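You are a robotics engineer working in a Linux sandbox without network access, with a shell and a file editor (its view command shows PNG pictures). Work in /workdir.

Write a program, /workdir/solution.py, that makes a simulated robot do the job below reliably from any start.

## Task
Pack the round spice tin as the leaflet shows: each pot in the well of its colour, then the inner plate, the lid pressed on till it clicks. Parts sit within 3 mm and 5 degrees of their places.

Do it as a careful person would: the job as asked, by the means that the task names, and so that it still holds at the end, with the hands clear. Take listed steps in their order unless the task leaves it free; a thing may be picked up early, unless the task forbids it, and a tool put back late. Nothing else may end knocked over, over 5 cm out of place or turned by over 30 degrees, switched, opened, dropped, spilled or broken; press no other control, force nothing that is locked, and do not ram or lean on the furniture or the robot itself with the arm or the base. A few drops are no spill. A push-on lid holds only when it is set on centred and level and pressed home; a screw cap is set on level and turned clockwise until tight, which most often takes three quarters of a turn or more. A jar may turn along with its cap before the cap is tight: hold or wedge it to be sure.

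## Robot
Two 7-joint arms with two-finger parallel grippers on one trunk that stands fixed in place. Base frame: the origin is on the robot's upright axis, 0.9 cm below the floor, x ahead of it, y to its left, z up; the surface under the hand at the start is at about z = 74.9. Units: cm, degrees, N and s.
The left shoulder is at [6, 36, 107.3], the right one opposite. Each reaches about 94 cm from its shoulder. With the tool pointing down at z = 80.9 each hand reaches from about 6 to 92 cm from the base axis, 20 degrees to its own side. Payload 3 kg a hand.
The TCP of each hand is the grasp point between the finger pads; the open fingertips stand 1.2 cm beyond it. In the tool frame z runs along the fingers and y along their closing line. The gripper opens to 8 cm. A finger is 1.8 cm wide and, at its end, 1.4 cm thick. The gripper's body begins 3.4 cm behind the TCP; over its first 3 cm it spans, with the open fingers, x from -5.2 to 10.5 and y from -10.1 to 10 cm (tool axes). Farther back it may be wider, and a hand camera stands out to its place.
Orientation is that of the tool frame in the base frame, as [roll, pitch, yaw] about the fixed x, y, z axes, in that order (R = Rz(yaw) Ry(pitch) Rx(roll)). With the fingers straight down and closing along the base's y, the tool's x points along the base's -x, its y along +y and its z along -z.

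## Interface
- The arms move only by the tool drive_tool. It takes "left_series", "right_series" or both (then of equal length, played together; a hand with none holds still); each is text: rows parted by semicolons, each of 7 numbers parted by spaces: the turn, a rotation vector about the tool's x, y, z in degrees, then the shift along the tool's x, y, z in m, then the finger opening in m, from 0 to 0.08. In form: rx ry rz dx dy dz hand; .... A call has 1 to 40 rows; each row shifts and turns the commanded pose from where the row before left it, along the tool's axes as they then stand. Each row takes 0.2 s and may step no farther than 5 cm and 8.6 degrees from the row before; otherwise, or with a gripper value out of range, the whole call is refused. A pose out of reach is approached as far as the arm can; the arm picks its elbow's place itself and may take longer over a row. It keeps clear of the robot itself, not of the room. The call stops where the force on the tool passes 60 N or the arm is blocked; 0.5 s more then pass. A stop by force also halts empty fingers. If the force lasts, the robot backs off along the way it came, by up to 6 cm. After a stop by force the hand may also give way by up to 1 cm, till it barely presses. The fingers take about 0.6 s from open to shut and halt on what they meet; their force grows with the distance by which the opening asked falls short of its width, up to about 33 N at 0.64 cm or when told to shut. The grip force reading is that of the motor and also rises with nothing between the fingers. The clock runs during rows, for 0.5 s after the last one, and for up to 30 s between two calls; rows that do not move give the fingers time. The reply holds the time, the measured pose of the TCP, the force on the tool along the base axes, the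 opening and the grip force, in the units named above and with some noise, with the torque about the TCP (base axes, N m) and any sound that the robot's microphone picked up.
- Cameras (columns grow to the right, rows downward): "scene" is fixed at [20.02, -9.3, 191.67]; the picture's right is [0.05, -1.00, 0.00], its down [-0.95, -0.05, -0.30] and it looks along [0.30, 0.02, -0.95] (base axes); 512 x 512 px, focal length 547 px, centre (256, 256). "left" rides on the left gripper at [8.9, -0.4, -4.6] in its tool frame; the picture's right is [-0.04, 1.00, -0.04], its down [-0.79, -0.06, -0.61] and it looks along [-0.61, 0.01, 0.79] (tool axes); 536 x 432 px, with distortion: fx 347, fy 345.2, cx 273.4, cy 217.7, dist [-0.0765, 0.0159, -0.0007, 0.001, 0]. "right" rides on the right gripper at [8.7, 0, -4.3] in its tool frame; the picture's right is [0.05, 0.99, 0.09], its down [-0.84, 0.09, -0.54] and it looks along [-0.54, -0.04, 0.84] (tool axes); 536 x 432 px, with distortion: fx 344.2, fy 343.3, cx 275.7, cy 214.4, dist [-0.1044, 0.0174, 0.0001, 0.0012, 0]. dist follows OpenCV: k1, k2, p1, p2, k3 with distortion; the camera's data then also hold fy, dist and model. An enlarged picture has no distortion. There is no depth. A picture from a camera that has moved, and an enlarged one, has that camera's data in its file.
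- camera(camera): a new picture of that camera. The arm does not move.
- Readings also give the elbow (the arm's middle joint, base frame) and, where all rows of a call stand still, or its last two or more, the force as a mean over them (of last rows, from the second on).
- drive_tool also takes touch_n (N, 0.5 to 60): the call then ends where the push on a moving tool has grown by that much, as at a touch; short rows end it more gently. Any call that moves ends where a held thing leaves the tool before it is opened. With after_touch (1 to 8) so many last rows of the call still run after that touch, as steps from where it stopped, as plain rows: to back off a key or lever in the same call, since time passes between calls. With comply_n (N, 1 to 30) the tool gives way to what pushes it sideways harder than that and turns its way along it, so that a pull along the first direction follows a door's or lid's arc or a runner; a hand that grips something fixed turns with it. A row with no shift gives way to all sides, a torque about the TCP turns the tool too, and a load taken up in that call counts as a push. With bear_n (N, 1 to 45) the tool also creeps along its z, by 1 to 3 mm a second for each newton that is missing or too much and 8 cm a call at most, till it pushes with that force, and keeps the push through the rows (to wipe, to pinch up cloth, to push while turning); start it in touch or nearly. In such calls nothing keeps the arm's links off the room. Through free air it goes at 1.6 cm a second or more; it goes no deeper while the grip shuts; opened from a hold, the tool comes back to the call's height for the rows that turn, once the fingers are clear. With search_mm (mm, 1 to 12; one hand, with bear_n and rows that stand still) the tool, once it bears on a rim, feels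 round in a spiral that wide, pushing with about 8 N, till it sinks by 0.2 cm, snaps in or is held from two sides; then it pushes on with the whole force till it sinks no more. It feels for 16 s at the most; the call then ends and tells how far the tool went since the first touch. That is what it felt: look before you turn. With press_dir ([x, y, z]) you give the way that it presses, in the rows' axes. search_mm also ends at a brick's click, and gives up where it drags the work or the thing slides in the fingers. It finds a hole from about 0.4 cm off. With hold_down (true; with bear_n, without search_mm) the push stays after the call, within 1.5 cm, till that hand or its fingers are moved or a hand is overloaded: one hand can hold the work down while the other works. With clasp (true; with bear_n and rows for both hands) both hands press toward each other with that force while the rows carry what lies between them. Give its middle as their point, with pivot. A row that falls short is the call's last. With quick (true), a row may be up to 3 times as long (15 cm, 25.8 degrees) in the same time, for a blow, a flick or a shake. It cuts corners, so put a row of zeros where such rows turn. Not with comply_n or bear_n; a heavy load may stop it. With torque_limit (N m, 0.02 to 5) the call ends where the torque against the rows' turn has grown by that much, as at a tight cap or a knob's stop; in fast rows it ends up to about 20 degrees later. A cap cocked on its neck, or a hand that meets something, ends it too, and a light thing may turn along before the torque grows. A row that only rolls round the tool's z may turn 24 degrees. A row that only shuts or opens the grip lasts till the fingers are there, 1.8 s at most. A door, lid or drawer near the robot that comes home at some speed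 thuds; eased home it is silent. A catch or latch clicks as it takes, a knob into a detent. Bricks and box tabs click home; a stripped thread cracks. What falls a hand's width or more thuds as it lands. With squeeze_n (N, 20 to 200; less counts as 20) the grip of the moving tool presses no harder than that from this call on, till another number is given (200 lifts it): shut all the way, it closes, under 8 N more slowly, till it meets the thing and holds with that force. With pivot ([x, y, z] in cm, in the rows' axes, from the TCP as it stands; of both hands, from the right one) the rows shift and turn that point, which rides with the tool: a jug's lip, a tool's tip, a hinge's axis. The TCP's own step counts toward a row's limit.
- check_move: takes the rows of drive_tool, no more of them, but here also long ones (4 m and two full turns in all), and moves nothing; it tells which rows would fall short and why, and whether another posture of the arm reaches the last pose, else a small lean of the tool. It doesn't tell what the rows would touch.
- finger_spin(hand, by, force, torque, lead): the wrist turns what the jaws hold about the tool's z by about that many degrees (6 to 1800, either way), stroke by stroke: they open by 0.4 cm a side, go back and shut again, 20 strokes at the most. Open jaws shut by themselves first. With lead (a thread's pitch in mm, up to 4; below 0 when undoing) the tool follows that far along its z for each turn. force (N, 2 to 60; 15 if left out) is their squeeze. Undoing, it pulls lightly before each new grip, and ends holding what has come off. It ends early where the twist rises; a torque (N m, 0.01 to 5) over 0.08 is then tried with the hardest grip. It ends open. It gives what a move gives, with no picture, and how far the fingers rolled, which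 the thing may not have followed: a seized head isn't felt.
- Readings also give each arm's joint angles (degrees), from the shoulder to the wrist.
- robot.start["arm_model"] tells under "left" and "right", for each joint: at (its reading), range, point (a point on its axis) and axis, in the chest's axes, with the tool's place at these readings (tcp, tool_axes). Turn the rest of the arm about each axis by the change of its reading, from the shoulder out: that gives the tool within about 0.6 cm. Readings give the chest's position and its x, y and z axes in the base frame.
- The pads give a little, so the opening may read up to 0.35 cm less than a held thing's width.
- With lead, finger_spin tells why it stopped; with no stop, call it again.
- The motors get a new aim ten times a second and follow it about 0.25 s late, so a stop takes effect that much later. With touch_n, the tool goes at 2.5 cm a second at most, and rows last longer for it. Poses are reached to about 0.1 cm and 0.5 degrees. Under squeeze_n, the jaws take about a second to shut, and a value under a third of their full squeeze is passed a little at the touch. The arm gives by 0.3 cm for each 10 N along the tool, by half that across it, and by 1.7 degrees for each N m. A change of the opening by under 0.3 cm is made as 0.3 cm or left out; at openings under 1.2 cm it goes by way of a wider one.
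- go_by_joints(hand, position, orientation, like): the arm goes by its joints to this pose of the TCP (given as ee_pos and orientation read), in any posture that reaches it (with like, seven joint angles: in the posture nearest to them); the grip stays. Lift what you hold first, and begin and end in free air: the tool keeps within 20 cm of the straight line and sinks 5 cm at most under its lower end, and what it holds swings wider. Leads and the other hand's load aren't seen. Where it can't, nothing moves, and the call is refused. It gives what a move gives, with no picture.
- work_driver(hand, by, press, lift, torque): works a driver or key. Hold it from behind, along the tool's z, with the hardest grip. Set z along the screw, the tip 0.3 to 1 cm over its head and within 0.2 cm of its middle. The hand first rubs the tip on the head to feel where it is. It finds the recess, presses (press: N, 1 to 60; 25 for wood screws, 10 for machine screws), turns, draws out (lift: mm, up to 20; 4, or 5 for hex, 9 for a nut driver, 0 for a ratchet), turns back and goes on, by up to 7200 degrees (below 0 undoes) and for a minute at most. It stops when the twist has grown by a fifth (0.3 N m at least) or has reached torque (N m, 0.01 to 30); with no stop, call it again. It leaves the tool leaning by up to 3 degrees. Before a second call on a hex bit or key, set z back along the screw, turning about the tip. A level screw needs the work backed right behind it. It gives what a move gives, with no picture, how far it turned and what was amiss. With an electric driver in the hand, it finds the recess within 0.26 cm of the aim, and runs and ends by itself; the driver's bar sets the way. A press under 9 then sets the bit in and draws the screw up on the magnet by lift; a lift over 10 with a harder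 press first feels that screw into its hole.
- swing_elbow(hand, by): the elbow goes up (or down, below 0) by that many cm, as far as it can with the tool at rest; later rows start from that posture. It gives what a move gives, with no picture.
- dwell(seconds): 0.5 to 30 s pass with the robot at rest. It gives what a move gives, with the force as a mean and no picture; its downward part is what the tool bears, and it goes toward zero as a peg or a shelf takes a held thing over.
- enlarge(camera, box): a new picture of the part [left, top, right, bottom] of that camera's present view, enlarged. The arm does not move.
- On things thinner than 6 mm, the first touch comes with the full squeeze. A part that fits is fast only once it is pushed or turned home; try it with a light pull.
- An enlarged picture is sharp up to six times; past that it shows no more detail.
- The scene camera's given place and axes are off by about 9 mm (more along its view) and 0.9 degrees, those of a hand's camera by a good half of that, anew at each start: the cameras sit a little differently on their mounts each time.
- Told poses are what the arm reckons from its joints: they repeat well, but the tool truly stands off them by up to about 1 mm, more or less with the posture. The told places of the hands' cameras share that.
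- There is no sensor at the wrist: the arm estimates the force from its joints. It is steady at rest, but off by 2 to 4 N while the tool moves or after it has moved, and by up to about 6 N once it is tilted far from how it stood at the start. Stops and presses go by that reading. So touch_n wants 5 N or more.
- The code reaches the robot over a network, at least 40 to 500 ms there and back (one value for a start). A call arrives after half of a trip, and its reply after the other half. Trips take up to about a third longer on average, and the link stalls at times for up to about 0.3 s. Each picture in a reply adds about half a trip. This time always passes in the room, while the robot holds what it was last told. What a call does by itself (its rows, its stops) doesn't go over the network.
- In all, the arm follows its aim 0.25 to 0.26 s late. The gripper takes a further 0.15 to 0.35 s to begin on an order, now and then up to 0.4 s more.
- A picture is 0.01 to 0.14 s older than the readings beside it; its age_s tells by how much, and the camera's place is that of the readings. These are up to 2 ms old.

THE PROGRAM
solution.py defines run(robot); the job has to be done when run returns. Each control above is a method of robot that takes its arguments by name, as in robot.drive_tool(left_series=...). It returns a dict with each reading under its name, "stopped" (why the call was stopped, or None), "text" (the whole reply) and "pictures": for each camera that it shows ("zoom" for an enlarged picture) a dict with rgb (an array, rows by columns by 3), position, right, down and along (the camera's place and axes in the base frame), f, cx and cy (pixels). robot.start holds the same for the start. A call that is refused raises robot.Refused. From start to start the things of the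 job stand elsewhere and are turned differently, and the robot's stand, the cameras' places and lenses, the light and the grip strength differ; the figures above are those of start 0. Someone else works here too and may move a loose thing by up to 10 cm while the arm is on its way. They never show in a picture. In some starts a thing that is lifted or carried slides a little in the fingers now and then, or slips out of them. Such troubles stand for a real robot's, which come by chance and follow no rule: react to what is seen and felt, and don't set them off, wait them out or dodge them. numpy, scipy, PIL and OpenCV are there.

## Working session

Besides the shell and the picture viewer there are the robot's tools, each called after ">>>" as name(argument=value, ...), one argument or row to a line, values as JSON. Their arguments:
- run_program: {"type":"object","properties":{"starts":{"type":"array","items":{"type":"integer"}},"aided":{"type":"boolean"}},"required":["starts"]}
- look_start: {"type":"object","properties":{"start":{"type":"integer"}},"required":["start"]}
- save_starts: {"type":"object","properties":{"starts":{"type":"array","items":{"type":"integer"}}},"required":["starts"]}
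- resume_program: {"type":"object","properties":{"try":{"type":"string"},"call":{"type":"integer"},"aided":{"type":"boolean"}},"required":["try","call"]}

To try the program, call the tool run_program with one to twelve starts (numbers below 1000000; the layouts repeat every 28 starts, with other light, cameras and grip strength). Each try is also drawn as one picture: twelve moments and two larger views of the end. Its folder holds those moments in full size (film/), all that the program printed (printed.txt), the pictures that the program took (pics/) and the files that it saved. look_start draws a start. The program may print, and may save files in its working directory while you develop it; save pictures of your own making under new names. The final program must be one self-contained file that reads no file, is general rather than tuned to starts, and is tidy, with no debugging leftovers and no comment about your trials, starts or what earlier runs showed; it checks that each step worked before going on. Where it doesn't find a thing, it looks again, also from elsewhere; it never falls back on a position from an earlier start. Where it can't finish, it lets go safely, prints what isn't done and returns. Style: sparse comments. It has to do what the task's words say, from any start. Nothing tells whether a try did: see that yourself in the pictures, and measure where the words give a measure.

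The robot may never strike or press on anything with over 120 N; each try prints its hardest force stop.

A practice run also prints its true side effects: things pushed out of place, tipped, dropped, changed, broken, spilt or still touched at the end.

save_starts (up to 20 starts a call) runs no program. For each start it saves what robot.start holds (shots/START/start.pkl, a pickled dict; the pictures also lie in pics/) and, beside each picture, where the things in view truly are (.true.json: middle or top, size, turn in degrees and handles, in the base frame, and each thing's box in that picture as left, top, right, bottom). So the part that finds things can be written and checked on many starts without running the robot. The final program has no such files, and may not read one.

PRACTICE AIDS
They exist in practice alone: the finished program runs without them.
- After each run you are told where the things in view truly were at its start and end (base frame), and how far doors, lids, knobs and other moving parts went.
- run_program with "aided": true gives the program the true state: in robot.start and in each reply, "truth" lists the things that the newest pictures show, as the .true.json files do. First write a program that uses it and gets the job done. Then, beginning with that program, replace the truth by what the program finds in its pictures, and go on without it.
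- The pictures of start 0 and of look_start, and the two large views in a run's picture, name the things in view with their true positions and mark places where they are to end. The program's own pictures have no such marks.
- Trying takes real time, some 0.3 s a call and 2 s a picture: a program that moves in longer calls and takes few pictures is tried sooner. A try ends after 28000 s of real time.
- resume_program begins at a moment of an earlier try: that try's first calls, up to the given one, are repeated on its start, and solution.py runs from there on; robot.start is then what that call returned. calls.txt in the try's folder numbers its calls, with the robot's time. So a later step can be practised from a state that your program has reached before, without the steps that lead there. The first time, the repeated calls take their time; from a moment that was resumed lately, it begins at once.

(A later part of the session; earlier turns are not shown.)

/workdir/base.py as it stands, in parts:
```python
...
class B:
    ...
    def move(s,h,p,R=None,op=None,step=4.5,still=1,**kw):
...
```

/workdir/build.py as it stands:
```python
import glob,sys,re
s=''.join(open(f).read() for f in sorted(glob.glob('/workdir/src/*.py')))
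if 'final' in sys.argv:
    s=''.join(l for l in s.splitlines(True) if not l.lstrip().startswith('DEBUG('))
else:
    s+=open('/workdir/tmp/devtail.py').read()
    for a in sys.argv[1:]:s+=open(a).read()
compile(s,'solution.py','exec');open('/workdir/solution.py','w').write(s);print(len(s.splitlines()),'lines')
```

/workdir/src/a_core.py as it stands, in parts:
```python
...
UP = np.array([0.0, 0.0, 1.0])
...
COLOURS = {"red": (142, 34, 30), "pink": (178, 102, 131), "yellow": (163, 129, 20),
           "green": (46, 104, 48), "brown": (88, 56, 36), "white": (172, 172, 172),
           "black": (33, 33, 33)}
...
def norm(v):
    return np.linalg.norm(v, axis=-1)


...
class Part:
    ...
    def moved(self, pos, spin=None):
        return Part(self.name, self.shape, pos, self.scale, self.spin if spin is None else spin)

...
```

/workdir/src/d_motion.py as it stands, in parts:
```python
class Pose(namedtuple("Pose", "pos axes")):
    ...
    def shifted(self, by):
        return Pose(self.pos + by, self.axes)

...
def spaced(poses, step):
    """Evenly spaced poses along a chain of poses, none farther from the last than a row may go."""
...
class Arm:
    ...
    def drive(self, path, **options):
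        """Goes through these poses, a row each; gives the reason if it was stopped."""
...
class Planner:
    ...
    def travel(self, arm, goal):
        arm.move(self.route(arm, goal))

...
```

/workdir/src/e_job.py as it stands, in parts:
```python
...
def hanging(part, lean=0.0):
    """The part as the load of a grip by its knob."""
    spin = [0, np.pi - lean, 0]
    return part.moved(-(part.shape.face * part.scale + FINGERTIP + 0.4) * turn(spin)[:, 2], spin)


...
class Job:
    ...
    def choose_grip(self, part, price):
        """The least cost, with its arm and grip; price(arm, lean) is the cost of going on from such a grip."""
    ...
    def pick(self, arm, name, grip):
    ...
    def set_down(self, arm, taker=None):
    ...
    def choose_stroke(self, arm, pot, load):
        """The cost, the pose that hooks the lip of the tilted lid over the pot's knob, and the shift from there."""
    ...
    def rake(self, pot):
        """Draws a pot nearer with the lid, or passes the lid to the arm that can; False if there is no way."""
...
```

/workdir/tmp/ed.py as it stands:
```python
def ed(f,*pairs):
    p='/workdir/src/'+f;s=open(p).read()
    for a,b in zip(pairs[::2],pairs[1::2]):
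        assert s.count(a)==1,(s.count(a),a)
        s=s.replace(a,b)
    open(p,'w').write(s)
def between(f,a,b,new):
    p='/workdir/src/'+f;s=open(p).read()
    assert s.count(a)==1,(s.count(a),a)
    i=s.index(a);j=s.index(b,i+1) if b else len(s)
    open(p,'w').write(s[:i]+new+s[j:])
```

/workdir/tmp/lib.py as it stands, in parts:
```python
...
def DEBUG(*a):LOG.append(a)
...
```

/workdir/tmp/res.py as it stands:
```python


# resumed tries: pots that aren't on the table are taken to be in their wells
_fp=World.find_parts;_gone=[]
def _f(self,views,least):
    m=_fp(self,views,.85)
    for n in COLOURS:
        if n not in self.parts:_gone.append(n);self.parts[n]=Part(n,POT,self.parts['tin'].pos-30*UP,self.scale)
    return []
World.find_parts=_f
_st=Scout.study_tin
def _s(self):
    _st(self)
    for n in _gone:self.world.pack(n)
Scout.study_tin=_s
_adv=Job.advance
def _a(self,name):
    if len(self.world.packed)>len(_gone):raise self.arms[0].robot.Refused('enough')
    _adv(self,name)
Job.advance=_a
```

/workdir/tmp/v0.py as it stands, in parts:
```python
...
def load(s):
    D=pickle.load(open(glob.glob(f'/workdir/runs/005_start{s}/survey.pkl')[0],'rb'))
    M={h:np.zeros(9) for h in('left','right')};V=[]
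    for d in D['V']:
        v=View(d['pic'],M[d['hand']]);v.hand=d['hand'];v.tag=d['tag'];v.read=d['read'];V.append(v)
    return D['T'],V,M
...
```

>>> resume_program(
  try="021_start80",
  call=270,
  aided=true,
)

```text
start 80: the program ran to its end; ended at 1739 s after 270 calls; force stops 0; side effects: none; picture: runs/022_start80/film.png
truly, at the start (base frame, cm): round spice tin middle [68.9, 2.7, 78.6], turned -112.0 degrees; salt pot middle [84.9, -31.1, 77.0], turned -8.0 degrees; rock salt pot middle [81.4, -40.7, 77.0], turned 49.0 degrees; chilli pot middle [91.4, 42.3, 77.0], turned -21.0 degrees; fennel pot middle [88.1, 6.6, 77.0], turned 9.0 degrees; ajwain pot middle [66.7, -48.8, 77.0], turned 122.0 degrees; turmeric pot middle [82.4, 22.3, 77.0], turned 57.0 degrees; mustard pot middle [81.9, -20.7, 77.0], turned 58.0 degrees; brass inner plate middle [57.1, 26.8, 75.4], turned -129.0 degrees; spice tin lid middle [62.2, -24.3, 75.9], turned 85.0 degrees; steel tumbler middle [79.3, 50.9, 79.0], turned 59.0 degrees
truly, at the end (base frame, cm): round spice tin middle [68.9, 2.7, 78.6], turned -112.0 degrees; salt pot middle [69.0, 2.8, 77.5], turned 19.0 degrees; rock salt pot middle [81.4, -40.7, 77.0], turned 49.0 degrees; chilli pot middle [97.5, 41.4, 77.0], turned -22.0 degrees; fennel pot middle [74.7, 3.6, 77.5], turned -4.0 degrees; ajwain pot middle [66.7, -48.8, 77.0], turned 122.0 degrees; turmeric pot middle [82.4, 22.3, 77.0], turned 57.0 degrees; mustard pot middle [81.9, -20.7, 77.0], turned 58.0 degrees; brass inner plate middle [57.1, 26.8, 75.4], turned -129.0 degrees; spice tin lid middle [53.0, -19.9, 75.9], turned 111.0 degrees
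Stopped: the red pot won't go in.
Not packed: red pot, pink pot, yellow pot, brown pot, black pot, plate, lid.
```

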